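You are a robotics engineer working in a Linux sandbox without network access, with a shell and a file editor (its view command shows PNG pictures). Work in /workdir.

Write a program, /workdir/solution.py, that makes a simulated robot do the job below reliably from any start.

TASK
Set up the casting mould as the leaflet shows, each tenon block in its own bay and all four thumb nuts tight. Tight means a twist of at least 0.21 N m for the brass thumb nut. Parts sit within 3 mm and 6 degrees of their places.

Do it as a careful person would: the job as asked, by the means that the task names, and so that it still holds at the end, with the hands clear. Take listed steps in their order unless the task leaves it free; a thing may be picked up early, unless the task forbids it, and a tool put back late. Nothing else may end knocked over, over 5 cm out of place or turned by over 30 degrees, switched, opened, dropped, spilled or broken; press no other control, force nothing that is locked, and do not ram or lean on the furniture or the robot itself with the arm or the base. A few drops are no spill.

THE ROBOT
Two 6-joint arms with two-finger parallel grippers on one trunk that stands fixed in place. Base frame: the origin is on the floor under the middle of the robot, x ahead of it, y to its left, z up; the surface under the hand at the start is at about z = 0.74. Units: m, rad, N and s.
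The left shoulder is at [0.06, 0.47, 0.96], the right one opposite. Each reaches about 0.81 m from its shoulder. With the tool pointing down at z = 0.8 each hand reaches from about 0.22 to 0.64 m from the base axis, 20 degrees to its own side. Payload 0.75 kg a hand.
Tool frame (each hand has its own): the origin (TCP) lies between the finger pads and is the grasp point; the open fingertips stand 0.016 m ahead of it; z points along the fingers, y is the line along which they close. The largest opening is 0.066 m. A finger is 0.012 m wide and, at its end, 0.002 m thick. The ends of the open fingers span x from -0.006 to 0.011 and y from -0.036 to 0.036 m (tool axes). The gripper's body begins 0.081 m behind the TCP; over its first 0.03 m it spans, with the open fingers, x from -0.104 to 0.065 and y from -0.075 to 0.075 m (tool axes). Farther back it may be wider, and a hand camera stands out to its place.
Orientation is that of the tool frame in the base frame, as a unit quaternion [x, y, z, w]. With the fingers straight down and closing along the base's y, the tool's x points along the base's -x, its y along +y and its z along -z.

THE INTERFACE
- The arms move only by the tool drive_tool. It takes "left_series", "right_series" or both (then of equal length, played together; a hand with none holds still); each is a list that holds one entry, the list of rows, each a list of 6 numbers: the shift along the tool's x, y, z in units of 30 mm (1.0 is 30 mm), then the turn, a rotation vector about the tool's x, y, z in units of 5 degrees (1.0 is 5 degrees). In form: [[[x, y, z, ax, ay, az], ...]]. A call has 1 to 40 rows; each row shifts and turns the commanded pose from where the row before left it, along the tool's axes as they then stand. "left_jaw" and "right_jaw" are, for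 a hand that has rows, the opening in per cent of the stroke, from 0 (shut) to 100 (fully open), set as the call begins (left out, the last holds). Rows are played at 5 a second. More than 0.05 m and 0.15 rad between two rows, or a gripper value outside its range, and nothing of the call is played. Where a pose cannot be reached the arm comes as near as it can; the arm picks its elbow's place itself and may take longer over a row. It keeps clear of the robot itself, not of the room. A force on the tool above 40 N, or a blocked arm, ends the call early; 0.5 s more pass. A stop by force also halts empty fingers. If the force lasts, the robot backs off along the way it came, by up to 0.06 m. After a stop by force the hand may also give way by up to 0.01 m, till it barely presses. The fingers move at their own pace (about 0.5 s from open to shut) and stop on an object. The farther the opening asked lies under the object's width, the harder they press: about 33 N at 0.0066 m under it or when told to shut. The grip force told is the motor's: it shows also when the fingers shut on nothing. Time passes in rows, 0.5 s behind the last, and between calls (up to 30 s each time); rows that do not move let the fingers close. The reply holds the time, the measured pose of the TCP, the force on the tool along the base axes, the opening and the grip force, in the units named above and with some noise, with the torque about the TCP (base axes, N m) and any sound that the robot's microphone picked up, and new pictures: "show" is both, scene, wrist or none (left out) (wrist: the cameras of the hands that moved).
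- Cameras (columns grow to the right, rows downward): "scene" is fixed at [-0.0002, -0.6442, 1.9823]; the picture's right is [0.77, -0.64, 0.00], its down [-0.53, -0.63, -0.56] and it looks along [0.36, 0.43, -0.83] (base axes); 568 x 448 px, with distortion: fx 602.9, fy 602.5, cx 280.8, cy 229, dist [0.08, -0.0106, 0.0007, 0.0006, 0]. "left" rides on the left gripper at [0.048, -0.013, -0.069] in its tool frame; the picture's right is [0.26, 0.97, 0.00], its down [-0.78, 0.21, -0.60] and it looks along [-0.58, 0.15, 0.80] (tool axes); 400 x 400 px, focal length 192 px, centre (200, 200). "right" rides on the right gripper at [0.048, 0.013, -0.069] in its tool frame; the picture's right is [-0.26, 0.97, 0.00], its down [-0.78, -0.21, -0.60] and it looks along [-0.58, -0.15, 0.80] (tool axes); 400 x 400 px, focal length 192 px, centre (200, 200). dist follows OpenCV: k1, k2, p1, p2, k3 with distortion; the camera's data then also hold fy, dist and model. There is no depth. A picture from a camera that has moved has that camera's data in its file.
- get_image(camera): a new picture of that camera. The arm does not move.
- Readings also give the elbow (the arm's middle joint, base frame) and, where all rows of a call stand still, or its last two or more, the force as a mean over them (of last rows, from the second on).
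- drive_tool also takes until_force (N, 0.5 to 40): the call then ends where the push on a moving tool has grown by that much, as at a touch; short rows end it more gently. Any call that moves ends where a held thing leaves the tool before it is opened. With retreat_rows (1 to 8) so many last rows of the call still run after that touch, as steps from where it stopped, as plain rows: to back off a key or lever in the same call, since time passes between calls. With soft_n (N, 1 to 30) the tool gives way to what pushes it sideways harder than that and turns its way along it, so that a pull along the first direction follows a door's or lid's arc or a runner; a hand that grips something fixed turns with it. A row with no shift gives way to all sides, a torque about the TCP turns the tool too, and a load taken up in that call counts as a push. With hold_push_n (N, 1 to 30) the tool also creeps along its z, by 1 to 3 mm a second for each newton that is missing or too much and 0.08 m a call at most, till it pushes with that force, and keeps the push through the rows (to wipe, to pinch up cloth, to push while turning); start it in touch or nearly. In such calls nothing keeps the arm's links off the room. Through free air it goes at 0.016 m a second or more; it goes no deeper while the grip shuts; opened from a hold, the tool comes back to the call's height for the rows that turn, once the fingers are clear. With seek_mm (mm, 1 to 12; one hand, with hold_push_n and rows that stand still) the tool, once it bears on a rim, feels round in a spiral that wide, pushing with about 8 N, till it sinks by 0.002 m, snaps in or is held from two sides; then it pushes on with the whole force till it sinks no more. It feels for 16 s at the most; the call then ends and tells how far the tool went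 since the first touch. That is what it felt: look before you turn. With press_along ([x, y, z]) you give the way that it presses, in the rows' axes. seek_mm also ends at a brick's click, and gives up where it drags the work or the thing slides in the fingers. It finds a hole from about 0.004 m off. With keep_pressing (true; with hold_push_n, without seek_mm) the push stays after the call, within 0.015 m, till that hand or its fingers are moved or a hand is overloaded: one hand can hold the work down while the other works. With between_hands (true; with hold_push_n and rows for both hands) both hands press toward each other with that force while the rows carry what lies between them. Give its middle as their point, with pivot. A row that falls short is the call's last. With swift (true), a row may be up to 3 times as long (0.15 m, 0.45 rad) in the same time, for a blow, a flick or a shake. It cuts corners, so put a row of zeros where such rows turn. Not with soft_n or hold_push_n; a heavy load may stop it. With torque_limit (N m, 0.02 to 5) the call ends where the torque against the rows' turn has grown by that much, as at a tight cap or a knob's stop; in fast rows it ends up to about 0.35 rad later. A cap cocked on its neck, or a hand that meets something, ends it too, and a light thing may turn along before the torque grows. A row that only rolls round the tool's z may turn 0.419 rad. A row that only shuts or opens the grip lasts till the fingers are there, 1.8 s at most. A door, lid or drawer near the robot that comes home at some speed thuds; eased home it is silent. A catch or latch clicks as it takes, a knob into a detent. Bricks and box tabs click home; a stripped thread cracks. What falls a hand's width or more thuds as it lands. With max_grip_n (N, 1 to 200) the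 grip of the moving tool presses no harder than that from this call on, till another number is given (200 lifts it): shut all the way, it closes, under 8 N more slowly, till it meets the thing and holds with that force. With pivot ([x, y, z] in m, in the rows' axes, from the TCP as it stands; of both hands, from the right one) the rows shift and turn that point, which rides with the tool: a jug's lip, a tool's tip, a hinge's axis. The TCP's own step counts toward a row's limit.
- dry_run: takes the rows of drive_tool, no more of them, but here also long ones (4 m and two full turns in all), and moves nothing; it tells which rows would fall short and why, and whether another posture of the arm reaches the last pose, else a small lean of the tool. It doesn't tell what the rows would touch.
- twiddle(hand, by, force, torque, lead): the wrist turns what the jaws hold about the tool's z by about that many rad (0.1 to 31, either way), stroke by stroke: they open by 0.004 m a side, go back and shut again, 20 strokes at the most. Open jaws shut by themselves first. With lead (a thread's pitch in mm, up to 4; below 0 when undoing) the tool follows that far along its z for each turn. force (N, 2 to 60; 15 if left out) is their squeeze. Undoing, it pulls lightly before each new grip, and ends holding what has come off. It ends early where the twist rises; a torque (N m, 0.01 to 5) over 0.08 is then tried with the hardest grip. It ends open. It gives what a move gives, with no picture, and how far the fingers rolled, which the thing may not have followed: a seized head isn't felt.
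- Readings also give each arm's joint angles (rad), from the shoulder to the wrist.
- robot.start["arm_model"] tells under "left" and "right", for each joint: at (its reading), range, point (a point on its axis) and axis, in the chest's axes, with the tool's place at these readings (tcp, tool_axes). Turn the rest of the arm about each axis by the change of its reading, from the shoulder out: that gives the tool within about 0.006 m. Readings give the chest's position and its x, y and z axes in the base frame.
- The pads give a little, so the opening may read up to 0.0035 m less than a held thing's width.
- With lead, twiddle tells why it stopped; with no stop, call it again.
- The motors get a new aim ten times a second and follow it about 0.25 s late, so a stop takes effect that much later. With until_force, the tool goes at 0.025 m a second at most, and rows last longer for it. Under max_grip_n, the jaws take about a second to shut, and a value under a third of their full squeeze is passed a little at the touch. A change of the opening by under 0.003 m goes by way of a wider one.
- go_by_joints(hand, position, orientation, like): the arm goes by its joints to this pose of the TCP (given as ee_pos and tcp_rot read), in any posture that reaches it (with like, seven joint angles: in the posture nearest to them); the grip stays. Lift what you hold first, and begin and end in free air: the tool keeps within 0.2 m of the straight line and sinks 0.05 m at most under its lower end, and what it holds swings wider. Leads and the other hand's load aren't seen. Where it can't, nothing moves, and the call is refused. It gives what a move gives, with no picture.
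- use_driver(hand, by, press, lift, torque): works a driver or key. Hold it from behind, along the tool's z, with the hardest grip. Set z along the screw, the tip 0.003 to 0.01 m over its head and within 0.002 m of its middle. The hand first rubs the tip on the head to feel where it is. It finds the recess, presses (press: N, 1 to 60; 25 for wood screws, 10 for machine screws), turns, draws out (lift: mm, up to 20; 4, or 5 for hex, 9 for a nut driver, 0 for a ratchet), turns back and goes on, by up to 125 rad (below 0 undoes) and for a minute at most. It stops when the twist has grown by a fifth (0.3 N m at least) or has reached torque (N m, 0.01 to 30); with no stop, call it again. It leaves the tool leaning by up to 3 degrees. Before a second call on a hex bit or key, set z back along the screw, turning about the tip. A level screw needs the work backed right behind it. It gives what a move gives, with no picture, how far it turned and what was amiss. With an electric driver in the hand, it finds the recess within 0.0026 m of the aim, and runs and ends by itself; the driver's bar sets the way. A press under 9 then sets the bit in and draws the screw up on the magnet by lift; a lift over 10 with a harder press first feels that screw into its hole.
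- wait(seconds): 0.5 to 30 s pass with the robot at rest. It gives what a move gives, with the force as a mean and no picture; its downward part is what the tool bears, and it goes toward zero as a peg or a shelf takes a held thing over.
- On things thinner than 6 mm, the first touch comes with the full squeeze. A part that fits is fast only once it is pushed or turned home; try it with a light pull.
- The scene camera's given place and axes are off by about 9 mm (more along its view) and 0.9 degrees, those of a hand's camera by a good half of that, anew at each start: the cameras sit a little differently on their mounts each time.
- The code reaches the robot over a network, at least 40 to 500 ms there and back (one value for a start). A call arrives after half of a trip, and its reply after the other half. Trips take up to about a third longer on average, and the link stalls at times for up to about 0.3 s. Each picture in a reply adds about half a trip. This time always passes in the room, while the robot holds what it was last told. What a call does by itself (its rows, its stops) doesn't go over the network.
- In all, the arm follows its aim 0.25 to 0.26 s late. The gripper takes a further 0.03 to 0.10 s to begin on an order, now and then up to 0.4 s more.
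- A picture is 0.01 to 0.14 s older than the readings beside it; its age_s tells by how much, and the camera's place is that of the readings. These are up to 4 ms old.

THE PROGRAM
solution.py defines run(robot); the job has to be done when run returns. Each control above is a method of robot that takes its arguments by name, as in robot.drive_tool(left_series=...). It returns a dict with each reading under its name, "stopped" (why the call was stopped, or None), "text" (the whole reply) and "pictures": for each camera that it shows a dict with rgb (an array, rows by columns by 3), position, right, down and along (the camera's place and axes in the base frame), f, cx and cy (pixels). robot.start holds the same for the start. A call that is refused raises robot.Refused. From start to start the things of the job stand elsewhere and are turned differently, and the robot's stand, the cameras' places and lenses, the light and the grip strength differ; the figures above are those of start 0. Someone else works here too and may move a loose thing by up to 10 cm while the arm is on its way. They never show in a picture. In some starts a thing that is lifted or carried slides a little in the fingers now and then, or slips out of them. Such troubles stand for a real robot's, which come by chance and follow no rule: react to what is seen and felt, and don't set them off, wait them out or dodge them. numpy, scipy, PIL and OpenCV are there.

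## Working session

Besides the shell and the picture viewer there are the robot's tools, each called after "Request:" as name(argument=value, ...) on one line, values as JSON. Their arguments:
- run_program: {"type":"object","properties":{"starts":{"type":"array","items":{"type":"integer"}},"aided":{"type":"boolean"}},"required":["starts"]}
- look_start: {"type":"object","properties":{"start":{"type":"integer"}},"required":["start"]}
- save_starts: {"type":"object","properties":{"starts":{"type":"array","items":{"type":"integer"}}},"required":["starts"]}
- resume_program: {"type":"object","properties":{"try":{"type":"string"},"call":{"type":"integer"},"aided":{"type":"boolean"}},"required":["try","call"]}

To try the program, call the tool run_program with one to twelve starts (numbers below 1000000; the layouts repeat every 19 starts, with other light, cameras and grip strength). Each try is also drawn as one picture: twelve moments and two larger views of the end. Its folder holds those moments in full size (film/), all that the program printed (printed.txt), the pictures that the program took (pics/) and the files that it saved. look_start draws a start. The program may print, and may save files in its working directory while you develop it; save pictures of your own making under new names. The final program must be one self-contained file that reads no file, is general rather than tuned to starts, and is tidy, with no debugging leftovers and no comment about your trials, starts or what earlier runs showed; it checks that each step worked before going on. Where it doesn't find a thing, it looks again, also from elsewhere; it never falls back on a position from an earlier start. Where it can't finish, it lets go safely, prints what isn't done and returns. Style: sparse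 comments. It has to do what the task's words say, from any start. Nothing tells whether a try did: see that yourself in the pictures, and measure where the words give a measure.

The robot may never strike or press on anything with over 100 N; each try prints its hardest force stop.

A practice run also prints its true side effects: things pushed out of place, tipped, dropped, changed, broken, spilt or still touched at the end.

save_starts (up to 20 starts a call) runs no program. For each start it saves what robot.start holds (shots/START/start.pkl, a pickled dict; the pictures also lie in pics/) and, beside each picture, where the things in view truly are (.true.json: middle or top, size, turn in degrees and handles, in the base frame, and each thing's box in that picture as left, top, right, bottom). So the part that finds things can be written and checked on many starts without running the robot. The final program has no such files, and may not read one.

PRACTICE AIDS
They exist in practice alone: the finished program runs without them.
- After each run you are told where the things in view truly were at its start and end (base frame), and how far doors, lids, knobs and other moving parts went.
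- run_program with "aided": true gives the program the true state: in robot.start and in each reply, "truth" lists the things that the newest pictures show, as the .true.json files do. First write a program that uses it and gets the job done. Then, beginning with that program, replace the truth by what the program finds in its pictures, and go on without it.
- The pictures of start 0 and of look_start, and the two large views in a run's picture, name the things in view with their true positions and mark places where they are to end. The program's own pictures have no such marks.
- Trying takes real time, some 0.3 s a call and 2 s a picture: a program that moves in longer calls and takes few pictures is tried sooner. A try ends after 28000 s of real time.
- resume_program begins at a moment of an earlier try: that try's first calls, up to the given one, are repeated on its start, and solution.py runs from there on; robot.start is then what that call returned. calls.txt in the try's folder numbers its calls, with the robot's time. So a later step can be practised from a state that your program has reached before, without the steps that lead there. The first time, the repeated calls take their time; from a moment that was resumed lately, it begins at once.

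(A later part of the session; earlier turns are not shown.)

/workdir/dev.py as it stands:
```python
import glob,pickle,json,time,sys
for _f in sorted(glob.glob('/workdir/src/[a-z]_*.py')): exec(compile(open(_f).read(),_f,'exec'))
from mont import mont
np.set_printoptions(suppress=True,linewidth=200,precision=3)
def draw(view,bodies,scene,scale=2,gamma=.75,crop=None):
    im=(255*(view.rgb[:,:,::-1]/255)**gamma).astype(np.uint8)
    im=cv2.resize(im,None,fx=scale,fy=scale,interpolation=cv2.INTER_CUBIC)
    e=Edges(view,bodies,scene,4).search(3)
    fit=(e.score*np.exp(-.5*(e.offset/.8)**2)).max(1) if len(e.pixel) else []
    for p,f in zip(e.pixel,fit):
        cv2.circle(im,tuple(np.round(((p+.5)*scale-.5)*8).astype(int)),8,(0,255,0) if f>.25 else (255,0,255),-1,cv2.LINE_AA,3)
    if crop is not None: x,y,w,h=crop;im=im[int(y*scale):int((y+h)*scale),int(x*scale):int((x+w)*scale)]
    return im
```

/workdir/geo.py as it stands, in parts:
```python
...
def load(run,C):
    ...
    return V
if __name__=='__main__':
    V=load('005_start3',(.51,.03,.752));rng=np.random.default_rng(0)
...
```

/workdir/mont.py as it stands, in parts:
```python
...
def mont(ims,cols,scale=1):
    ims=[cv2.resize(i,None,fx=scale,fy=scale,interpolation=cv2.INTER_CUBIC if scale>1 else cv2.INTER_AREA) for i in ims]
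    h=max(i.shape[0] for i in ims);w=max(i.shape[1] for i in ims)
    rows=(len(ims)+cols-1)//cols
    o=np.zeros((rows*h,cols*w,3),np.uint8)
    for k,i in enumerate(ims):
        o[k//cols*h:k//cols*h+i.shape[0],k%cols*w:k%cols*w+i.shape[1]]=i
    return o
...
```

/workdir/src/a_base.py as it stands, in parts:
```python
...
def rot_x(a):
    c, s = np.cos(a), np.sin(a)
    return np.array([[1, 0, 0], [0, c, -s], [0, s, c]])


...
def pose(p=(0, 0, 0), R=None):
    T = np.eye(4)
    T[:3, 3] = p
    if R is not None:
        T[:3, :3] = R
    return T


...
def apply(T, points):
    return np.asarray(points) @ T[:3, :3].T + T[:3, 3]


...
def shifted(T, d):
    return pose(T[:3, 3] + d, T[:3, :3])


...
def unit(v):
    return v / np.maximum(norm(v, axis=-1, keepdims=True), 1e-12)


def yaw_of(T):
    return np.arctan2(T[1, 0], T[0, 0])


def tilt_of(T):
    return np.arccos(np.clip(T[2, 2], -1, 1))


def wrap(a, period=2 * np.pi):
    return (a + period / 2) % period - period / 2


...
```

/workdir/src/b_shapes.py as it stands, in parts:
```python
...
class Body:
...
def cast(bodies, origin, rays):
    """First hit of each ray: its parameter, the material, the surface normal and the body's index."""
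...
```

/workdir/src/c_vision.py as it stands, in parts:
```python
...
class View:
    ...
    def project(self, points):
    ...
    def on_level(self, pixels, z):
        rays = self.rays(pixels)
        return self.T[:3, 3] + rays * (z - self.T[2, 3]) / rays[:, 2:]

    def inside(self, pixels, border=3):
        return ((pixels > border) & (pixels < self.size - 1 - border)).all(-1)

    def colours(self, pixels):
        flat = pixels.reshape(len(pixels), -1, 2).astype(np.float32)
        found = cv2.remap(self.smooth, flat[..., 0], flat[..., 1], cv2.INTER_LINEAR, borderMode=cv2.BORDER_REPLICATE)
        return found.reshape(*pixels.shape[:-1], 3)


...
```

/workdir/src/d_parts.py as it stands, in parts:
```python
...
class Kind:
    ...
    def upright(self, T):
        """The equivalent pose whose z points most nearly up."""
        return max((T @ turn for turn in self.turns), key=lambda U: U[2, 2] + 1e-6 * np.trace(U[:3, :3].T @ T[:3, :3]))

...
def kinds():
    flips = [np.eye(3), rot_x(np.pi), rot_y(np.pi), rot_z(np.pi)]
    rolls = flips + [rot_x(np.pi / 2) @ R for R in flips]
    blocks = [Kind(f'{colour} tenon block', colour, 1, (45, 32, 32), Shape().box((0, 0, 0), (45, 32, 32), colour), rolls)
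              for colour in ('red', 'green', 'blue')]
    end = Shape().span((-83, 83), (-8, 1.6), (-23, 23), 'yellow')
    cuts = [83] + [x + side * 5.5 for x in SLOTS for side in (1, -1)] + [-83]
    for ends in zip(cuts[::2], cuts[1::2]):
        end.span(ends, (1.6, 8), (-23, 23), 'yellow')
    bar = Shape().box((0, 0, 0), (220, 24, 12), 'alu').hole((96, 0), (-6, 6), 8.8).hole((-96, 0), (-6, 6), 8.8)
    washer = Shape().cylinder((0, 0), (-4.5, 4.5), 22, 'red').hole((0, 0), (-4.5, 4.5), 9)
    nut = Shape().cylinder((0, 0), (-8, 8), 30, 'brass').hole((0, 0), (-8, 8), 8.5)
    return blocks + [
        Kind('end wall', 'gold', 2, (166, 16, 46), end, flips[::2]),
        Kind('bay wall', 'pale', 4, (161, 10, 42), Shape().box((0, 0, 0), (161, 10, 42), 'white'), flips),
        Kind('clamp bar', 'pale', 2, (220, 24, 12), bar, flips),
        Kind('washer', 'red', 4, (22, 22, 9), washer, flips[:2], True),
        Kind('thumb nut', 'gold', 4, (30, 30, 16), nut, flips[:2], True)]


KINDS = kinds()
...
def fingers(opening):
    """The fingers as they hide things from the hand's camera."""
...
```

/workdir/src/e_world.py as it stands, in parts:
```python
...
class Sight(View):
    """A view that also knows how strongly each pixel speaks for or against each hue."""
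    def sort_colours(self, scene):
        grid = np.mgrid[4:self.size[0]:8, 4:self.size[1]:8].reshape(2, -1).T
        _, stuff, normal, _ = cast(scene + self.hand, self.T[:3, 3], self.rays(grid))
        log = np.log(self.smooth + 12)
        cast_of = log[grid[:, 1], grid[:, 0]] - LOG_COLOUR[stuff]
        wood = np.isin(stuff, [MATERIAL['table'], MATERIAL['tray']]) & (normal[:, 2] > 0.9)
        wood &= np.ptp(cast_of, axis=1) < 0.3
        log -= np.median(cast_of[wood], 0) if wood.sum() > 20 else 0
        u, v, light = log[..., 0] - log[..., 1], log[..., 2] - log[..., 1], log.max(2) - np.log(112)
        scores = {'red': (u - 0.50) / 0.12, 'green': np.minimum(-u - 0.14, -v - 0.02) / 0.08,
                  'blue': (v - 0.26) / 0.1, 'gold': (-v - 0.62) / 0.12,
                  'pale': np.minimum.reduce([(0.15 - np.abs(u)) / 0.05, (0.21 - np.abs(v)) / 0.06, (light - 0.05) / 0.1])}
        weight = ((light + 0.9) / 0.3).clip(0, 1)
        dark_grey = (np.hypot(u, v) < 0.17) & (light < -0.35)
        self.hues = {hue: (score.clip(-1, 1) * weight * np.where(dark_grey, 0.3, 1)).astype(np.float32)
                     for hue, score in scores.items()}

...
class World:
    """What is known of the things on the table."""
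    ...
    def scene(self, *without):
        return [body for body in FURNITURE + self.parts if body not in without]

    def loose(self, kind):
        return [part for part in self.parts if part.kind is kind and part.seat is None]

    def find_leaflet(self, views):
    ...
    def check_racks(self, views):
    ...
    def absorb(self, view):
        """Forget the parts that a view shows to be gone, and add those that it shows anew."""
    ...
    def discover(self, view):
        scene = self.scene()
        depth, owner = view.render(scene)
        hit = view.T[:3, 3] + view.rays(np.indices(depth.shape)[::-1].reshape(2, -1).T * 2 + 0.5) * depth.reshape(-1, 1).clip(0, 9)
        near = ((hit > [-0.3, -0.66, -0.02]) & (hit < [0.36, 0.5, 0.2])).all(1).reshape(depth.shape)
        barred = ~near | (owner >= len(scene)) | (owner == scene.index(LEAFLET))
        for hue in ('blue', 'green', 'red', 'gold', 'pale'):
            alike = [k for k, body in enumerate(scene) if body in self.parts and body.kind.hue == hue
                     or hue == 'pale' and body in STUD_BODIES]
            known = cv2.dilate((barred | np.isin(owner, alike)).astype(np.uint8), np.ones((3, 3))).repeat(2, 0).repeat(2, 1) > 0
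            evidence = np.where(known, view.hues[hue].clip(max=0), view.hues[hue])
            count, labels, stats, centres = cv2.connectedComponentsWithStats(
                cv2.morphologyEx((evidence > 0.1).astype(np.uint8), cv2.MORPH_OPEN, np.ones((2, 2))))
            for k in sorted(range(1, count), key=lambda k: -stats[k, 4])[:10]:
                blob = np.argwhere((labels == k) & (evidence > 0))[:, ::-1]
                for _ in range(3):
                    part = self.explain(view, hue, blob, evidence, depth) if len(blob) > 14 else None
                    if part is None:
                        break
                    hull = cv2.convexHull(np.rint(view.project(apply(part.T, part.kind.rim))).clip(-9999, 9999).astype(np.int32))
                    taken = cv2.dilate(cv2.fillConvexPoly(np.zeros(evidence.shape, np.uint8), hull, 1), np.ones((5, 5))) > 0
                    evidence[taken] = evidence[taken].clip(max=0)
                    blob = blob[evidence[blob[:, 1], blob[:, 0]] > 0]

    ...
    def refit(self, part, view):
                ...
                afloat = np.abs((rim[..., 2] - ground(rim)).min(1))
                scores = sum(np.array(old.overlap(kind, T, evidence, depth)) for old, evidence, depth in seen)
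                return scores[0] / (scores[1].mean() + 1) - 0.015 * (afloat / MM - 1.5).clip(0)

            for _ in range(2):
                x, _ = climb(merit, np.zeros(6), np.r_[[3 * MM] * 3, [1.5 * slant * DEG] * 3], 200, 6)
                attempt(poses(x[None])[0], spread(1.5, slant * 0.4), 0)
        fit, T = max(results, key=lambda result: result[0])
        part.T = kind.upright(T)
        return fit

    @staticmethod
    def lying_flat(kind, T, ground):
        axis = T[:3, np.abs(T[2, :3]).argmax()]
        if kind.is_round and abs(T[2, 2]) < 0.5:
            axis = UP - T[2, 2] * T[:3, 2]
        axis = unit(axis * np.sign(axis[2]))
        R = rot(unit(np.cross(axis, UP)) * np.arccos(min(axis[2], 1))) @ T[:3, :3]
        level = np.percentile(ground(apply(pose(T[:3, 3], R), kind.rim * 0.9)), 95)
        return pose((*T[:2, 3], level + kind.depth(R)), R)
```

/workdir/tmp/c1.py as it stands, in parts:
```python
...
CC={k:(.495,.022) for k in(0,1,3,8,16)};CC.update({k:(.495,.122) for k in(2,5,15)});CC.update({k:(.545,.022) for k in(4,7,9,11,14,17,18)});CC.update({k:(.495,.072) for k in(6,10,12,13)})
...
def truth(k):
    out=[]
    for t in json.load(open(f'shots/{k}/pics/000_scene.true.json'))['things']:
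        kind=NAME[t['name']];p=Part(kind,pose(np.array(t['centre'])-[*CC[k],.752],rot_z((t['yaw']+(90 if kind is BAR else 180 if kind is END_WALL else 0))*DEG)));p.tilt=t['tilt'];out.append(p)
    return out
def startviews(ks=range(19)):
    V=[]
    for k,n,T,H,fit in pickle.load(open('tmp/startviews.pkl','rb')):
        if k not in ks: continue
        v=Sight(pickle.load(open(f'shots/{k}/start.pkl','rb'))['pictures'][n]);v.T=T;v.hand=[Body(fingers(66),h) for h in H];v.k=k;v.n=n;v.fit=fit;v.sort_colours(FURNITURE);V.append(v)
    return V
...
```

View /workdir/tmp/a.png

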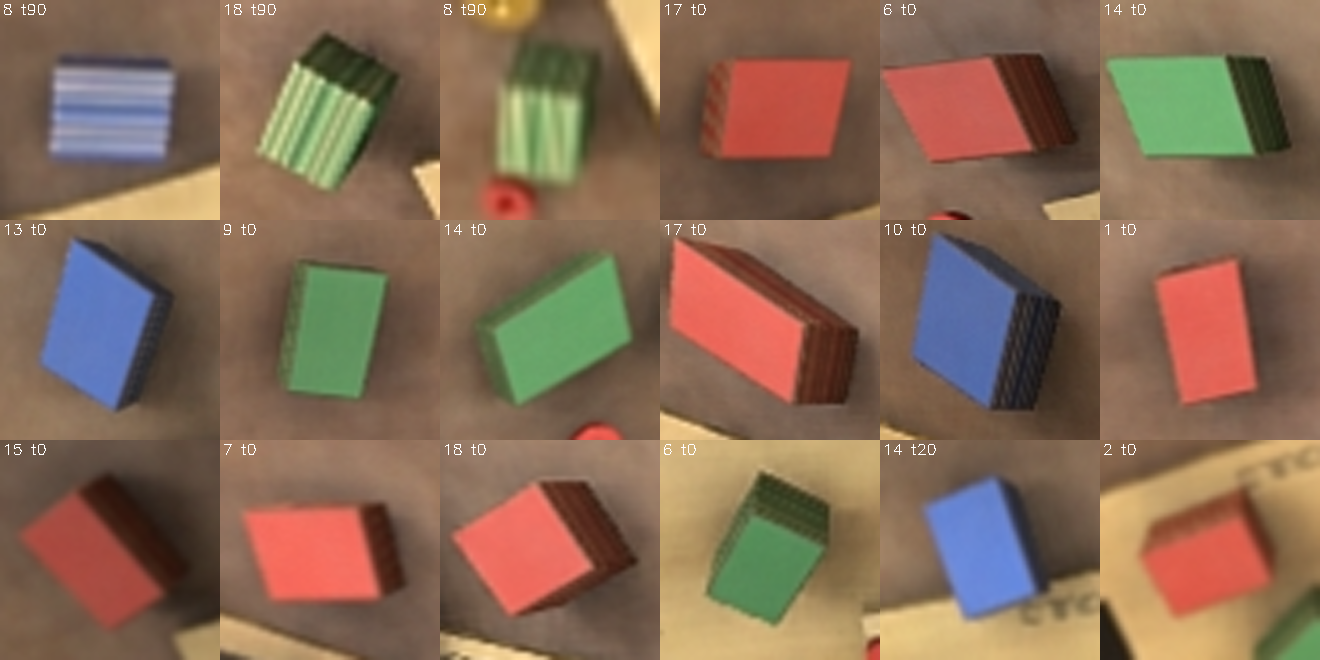

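```bash
cd /workdir && export OPENBLAS_NUM_THREADS=1 && python3 - <<'E'
s=open('src/e_world.py').read()
s=s.replace("""'green': np.minimum(-u - 0.14, -v - 0.02) / 0.08,
                  'blue': (v - 0.26) / 0.1, 'gold': (-v - 0.62) / 0.12,""","""'green': np.minimum(-u - 0.03, -v - 0.1) / 0.07,
                  'blue': (cv2.GaussianBlur(v, (0, 0), 0.8) - 0.18) / 0.1, 'gold': np.maximum((-v - 0.62) / 0.12, glare),""")
s=s.replace("        scores = {'red'","        glare = np.where((self.smooth.max(2) > 225) & (light > 0.65), (-10 * v).clip(0, 0.4), -1)\n        scores = {'red'")
s=s.replace("for hue in ('blue', 'green', 'red', 'gold', 'pale'):","for hue in ('blue', 'green', 'red', 'pale', 'gold'):")
s=s.replace("""if body in self.parts and body.kind.hue == hue
                     or hue == 'pale' and body in STUD_BODIES]""","""if body in STUD_BODIES
                     or body in self.parts and (body.kind.hue == hue or hue in ('pale', 'gold'))]""")
s=s.replace("""        part.T = kind.upright(T)
        return fit
""","""        part.T = kind.upright(T)
        if kind in BLOCKS and abs(T[2, 0]) < 0.7:
            faces = [kind.upright(T @ pose(R=rot_x(a))) for a in (0, np.pi / 2)]
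            top = max(faces, key=lambda face: face[2, 2])
            part.T = top @ pose(R=rot_x(np.pi / 2 * (self.stripes(top, part.views) > 0.025)))
        return fit

    @staticmethod
    def stripes(T, views):
        \"\"\"Contrast of the plies across a block's upper face. They show on its sides, not on its top.\"\"\"
        grid = np.dstack([*np.meshgrid(np.linspace(-15, 15, 9), np.linspace(-11, 11, 33), indexing='ij'), np.full((9, 33), 16)])
        points, found = apply(T, grid * MM), [0.0]
        for view in views:
            to_face, pixels = points.reshape(-1, 3) - view.T[:3, 3], view.project(points)
            if view.inside(pixels).all() and norm(pixels[4, 0] - pixels[4, -1]) > 12:
                if (cast(view.hand, view.T[:3, 3], to_face)[0] > 1).all():
                    profile = np.median(np.log(view.colours(pixels) + 12).mean(2), 0)
                    ticks = np.arange(len(profile))
                    found.append((profile - np.polyval(np.polyfit(ticks, profile, 1), ticks)).std())
        return np.median(found[1:] or found)
""")
open('src/e_world.py','w').write(s)
s=open('src/d_parts.py').read()
s=s.replace("    rolls = flips + [rot_x(np.pi / 2) @ R for R in flips]\n","").replace("colour), rolls)","colour), flips)")
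open('src/d_parts.py','w').write(s)
E
cat > tmp/c4.py <<'E'
import sys;sys.path.insert(0,'/workdir/tmp')
from c1 import *
def report(W,k):
    T=truth(k);out=[];used=[]
    for t in T:
        c=[p for p in W.parts if p.kind is t.kind and p not in used]
        p=min(c,key=lambda p:norm(p.T[:3,3]-t.T[:3,3]),default=None);nm=t.kind.name[:5]
        if p is None or norm(p.T[:3,3]-t.T[:3,3])>.03: out.append('MISS '+nm+str((t.T[:2,3]*1e3).round()));continue
        used.append(p);e=norm(p.T[:3,3]-t.T[:3,3])*1e3;ti=tilt_of(p.T)/DEG;ya=0 if t.kind.is_round else wrap(yaw_of(p.T)-yaw_of(t.T),np.pi*(1+(t.kind is END_WALL)))/DEG
        if e>3 or abs(ti-t.tilt)>5 or abs(ya)>4: out.append('%s e%.0f t%.0f/%d y%.0f'%(nm,e,ti,t.tilt,ya))
    for kind in KINDS:
        n=len(W.loose(kind))
        if n!=kind.count: out.append('#%s=%d'%(kind.name[:5],n)+(str([(p.T[:2,3]*1e3).round() for p in W.loose(kind) if p not in used]) if n>kind.count else ''))
    return out
if __name__=='__main__':
  ims=[]
  for k in map(int,sys.argv[1:]):
    V=startviews([k]);t=time.time();W=World();W.find_leaflet(V);W.check_racks(V);n=len(W.parts);t1=time.time()
    for v in V[::-1]: W.absorb(v)
    print(k,n,'%.1f %.1f'%(t1-t,time.time()-t1),report(W,k))
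    ims+=[draw(v,W.parts+[LEAFLET],W.scene()+v.hand,1.3)[:520,-520:] for v in V]
  cv2.imwrite('tmp/a.png',mont(ims[:9],3))
E
python3 tmp/c4.py 5 8 11 0 1 2 3 4 6 7 & python3 -c "import time;time.sleep(0)"; wait
```

```text
5 5 0.3 1.9 ['red t e1 t90/0 y0', 'green e6 t0/0 y22', 'blue  e2 t0/0 y4', 'end w e1 t0/0 y179', 'thumb e8 t90/0 y0', '#bay w=5[array([251., 202.])]', '#thumb=5[array([-151.,  -67.]), array([ -72., -268.]), array([-157.,  189.]), array([217., 285.])]']
8 7 0.3 1.6 ['green e2 t0/90 y1', 'blue  e12 t90/90 y51', 'thumb e9 t90/0 y0']
11 8 0.3 1.2 ['washe e4 t21/0 y0', 'thumb e8 t90/0 y0']
0 7 0.3 1.3 ['blue  e10 t0/17 y0', 'thumb e8 t90/0 y0']
1 8 0.3 1.0 ['thumb e8 t81/0 y0']
2 7 0.3 1.3 ['MISS end w[134. 340.]', 'washe e4 t24/0 y0', 'thumb e5 t81/23 y0', '#thumb=6[array([-132., -420.]), array([-160.,  307.]), array([151., 367.]), array([151., 443.]), array([142., 400.])]']
3 8 0.4 1.5 ['red t e3 t0/0 y-14', 'thumb e8 t59/0 y0']
4 7 0.3 1.3 ['clamp e4 t0/0 y2', 'thumb e17 t88/0 y0']
6 7 0.3 0.9 ['blue  e17 t90/0 y-40', '#thumb=3']
7 8 0.3 1.2 ['green e2 t0/0 y-25', 'washe e2 t24/0 y0', 'washe e1 t0/180 y0', 'thumb e7 t90/0 y0']
```

View /workdir/tmp/a.png

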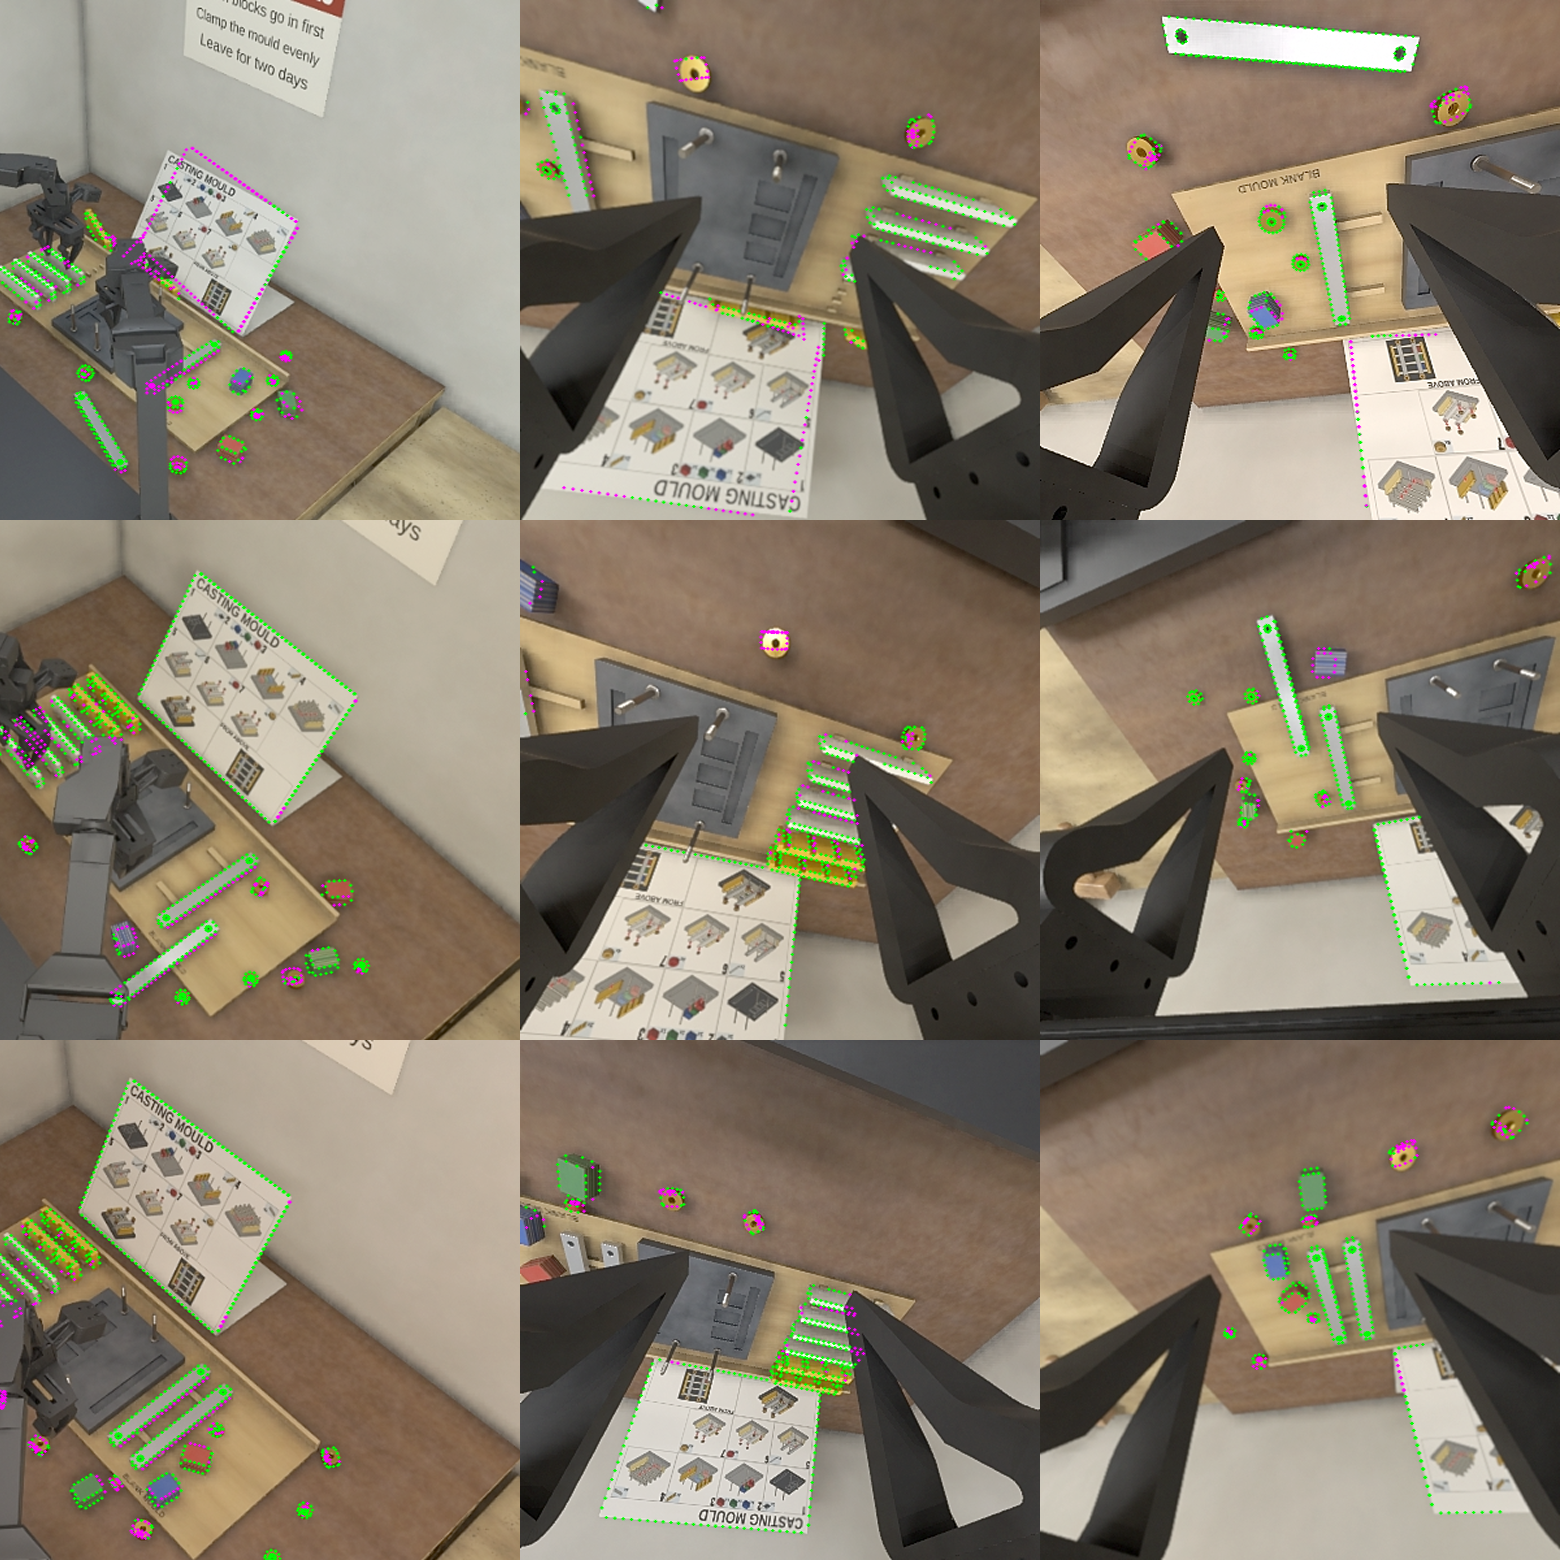

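```bash
cd /workdir && export OPENBLAS_NUM_THREADS=1 && cat >> tmp/c1.py <<'E'
def runviews():
    D=pickle.load(open('tmp/kin.pkl','rb'));V=[]
    for g in range(4):
        k=(3,7)[g//2];G=D[22*g:22*g+22];log=[o for o in pickle.load(open('runs/005_start%d/log.pkl'%k,'rb')) if o['n']==G[0]['n']]
        for d,o in zip(G,log):
            v=Sight(o['o']['pictures'][d['n']]);v.T=shifted(d['T'],-np.array([*CC[k],.752]));v.hand=[Body(fingers(66),v.T@inv(d['read'])@d['tool'])];v.k=k;v.n=d['n'];V.append(v)
    return V
E
cat > tmp/c3.py <<'E'
import sys;sys.path.insert(0,'/workdir/tmp')
from c1 import *
C=[]
for v in runviews()+startviews([6,10]):
    if v.n=='scene':continue
    v.sort_colours(FURNITURE)
    for hue in('gold','red'):
      n,l,st,ce=cv2.connectedComponentsWithStats(cv2.morphologyEx((v.hues[hue]>0).astype(np.uint8),cv2.MORPH_CLOSE,np.ones((5,5))))
      for k in range(1,n):
        P=v.on_level(ce[k],0)[0];z=(P-v.T[:3,3])@v.T[:3,2];s=max(st[k,2:4])*z/192
        if z>0 and v.inside(ce[k],15) and (.022<s<.045 if hue=='gold' else .018<s<.03) and P[0]<.17 and st[k,4]>100:
            r=int(192*.026/z);im=cv2.getRectSubPix(v.rgb,(2*r,2*r),tuple(ce[k]));im=cv2.resize((im[:,:,::-1]*1.3).clip(0,255).astype(np.uint8),(220,220),interpolation=cv2.INTER_CUBIC)
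            a=np.degrees(np.arccos(unit(v.T[:3,3]-P)[2]));cv2.putText(im,'%d a%d z%d'%(v.k,a,z*1e3),(2,14),0,.5,(255,255,255));C.append((hue,-r*np.sin(a*DEG),im))
C.sort(key=lambda c:c[1]);cv2.imwrite('tmp/a.png',mont([c[2] for c in C if c[0]=='gold'][:12]+[c[2] for c in C if c[0]=='red'][:6],6))
E
python3 tmp/c3.py
```

```text
(no output)
```

View /workdir/tmp/a.png

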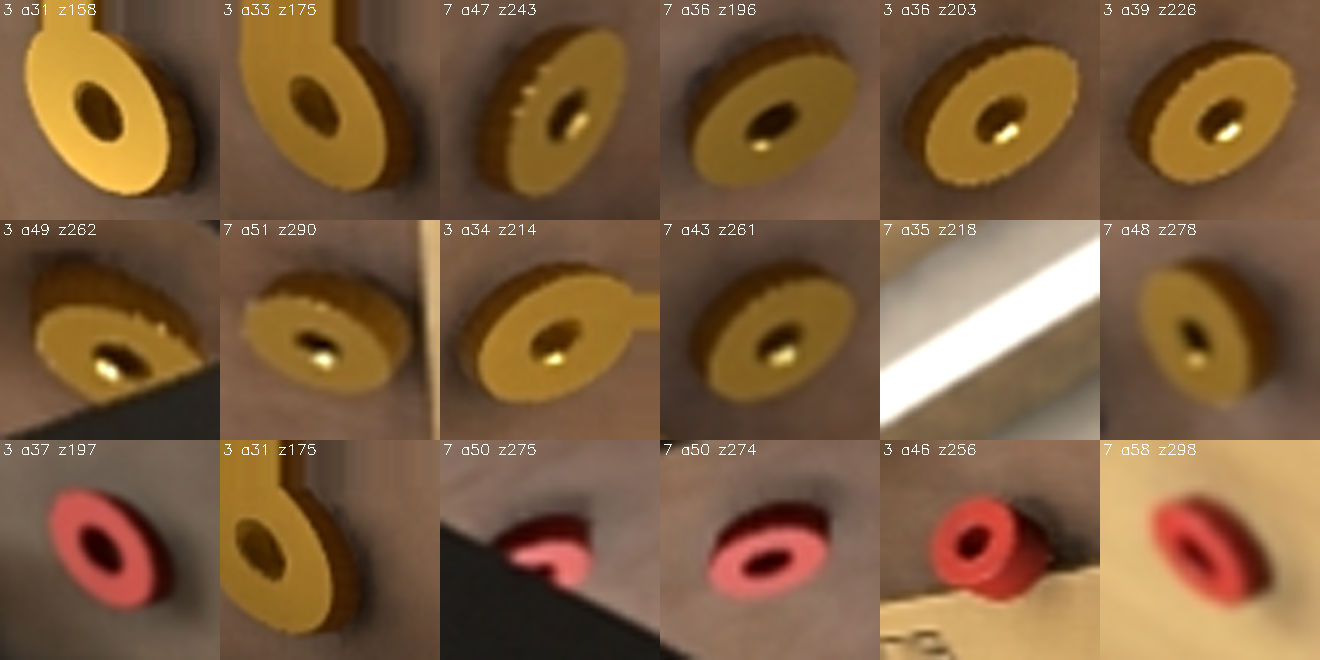

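```bash
cd /workdir && export OPENBLAS_NUM_THREADS=1 && cat > tmp/c3.py <<'E'
import sys;sys.path.insert(0,'/workdir/tmp')
from c1 import *
def crop(v,c,r): return cv2.resize((cv2.getRectSubPix(v.rgb,(2*r,2*r),c)[:,:,::-1]*1.4).clip(0,255).astype(np.uint8),(330,330),interpolation=cv2.INTER_CUBIC)
V={(v.k,v.n):v for v in startviews([6,10,2])}
ims=[crop(V[6,'right'],(179,73),20)]
for k in(10,2):
  t=[p for p in truth(k) if p.kind is NUT][0]
  for n in('right','scene'): ims.append(crop(V[k,n],tuple(V[k,n].project(t.T[:3,3])),16))
R=runviews();W=World();vs=[v for v in R if v.k==3];[v.sort_colours(FURNITURE) for v in vs[:8]];W.find_leaflet(vs[:8])
P=apply(LEAFLET.T,LEAFLET_LEAN@[0,.1,.06]);vs=[v for v in vs if v.inside(v.project(P),30) and np.isinf(cast(v.hand,v.T[:3,3],(P-v.T[:3,3])[None])[0][0])]
v=min(vs,key=lambda v:(P-v.T[:3,3])@v.T[:3,2]);h,y=np.meshgrid(np.arange(190,0,-.4),np.arange(210,-160,-.4),indexing='ij')
px=v.project(apply(LEAFLET.T,np.dstack([0*h,y,h])@LEAFLET_LEAN.T*MM)).astype(np.float32)
b=cv2.remap(v.rgb[:,:,::-1].astype(np.uint8),px[...,0],px[...,1],cv2.INTER_CUBIC);a=mont(ims,5)
cv2.imwrite('tmp/a.png',np.vstack([a,np.pad(b,((0,0),(0,a.shape[1]-b.shape[1]),(0,0)))]))
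E
python3 tmp/c3.py
```

```text
(no output)
```

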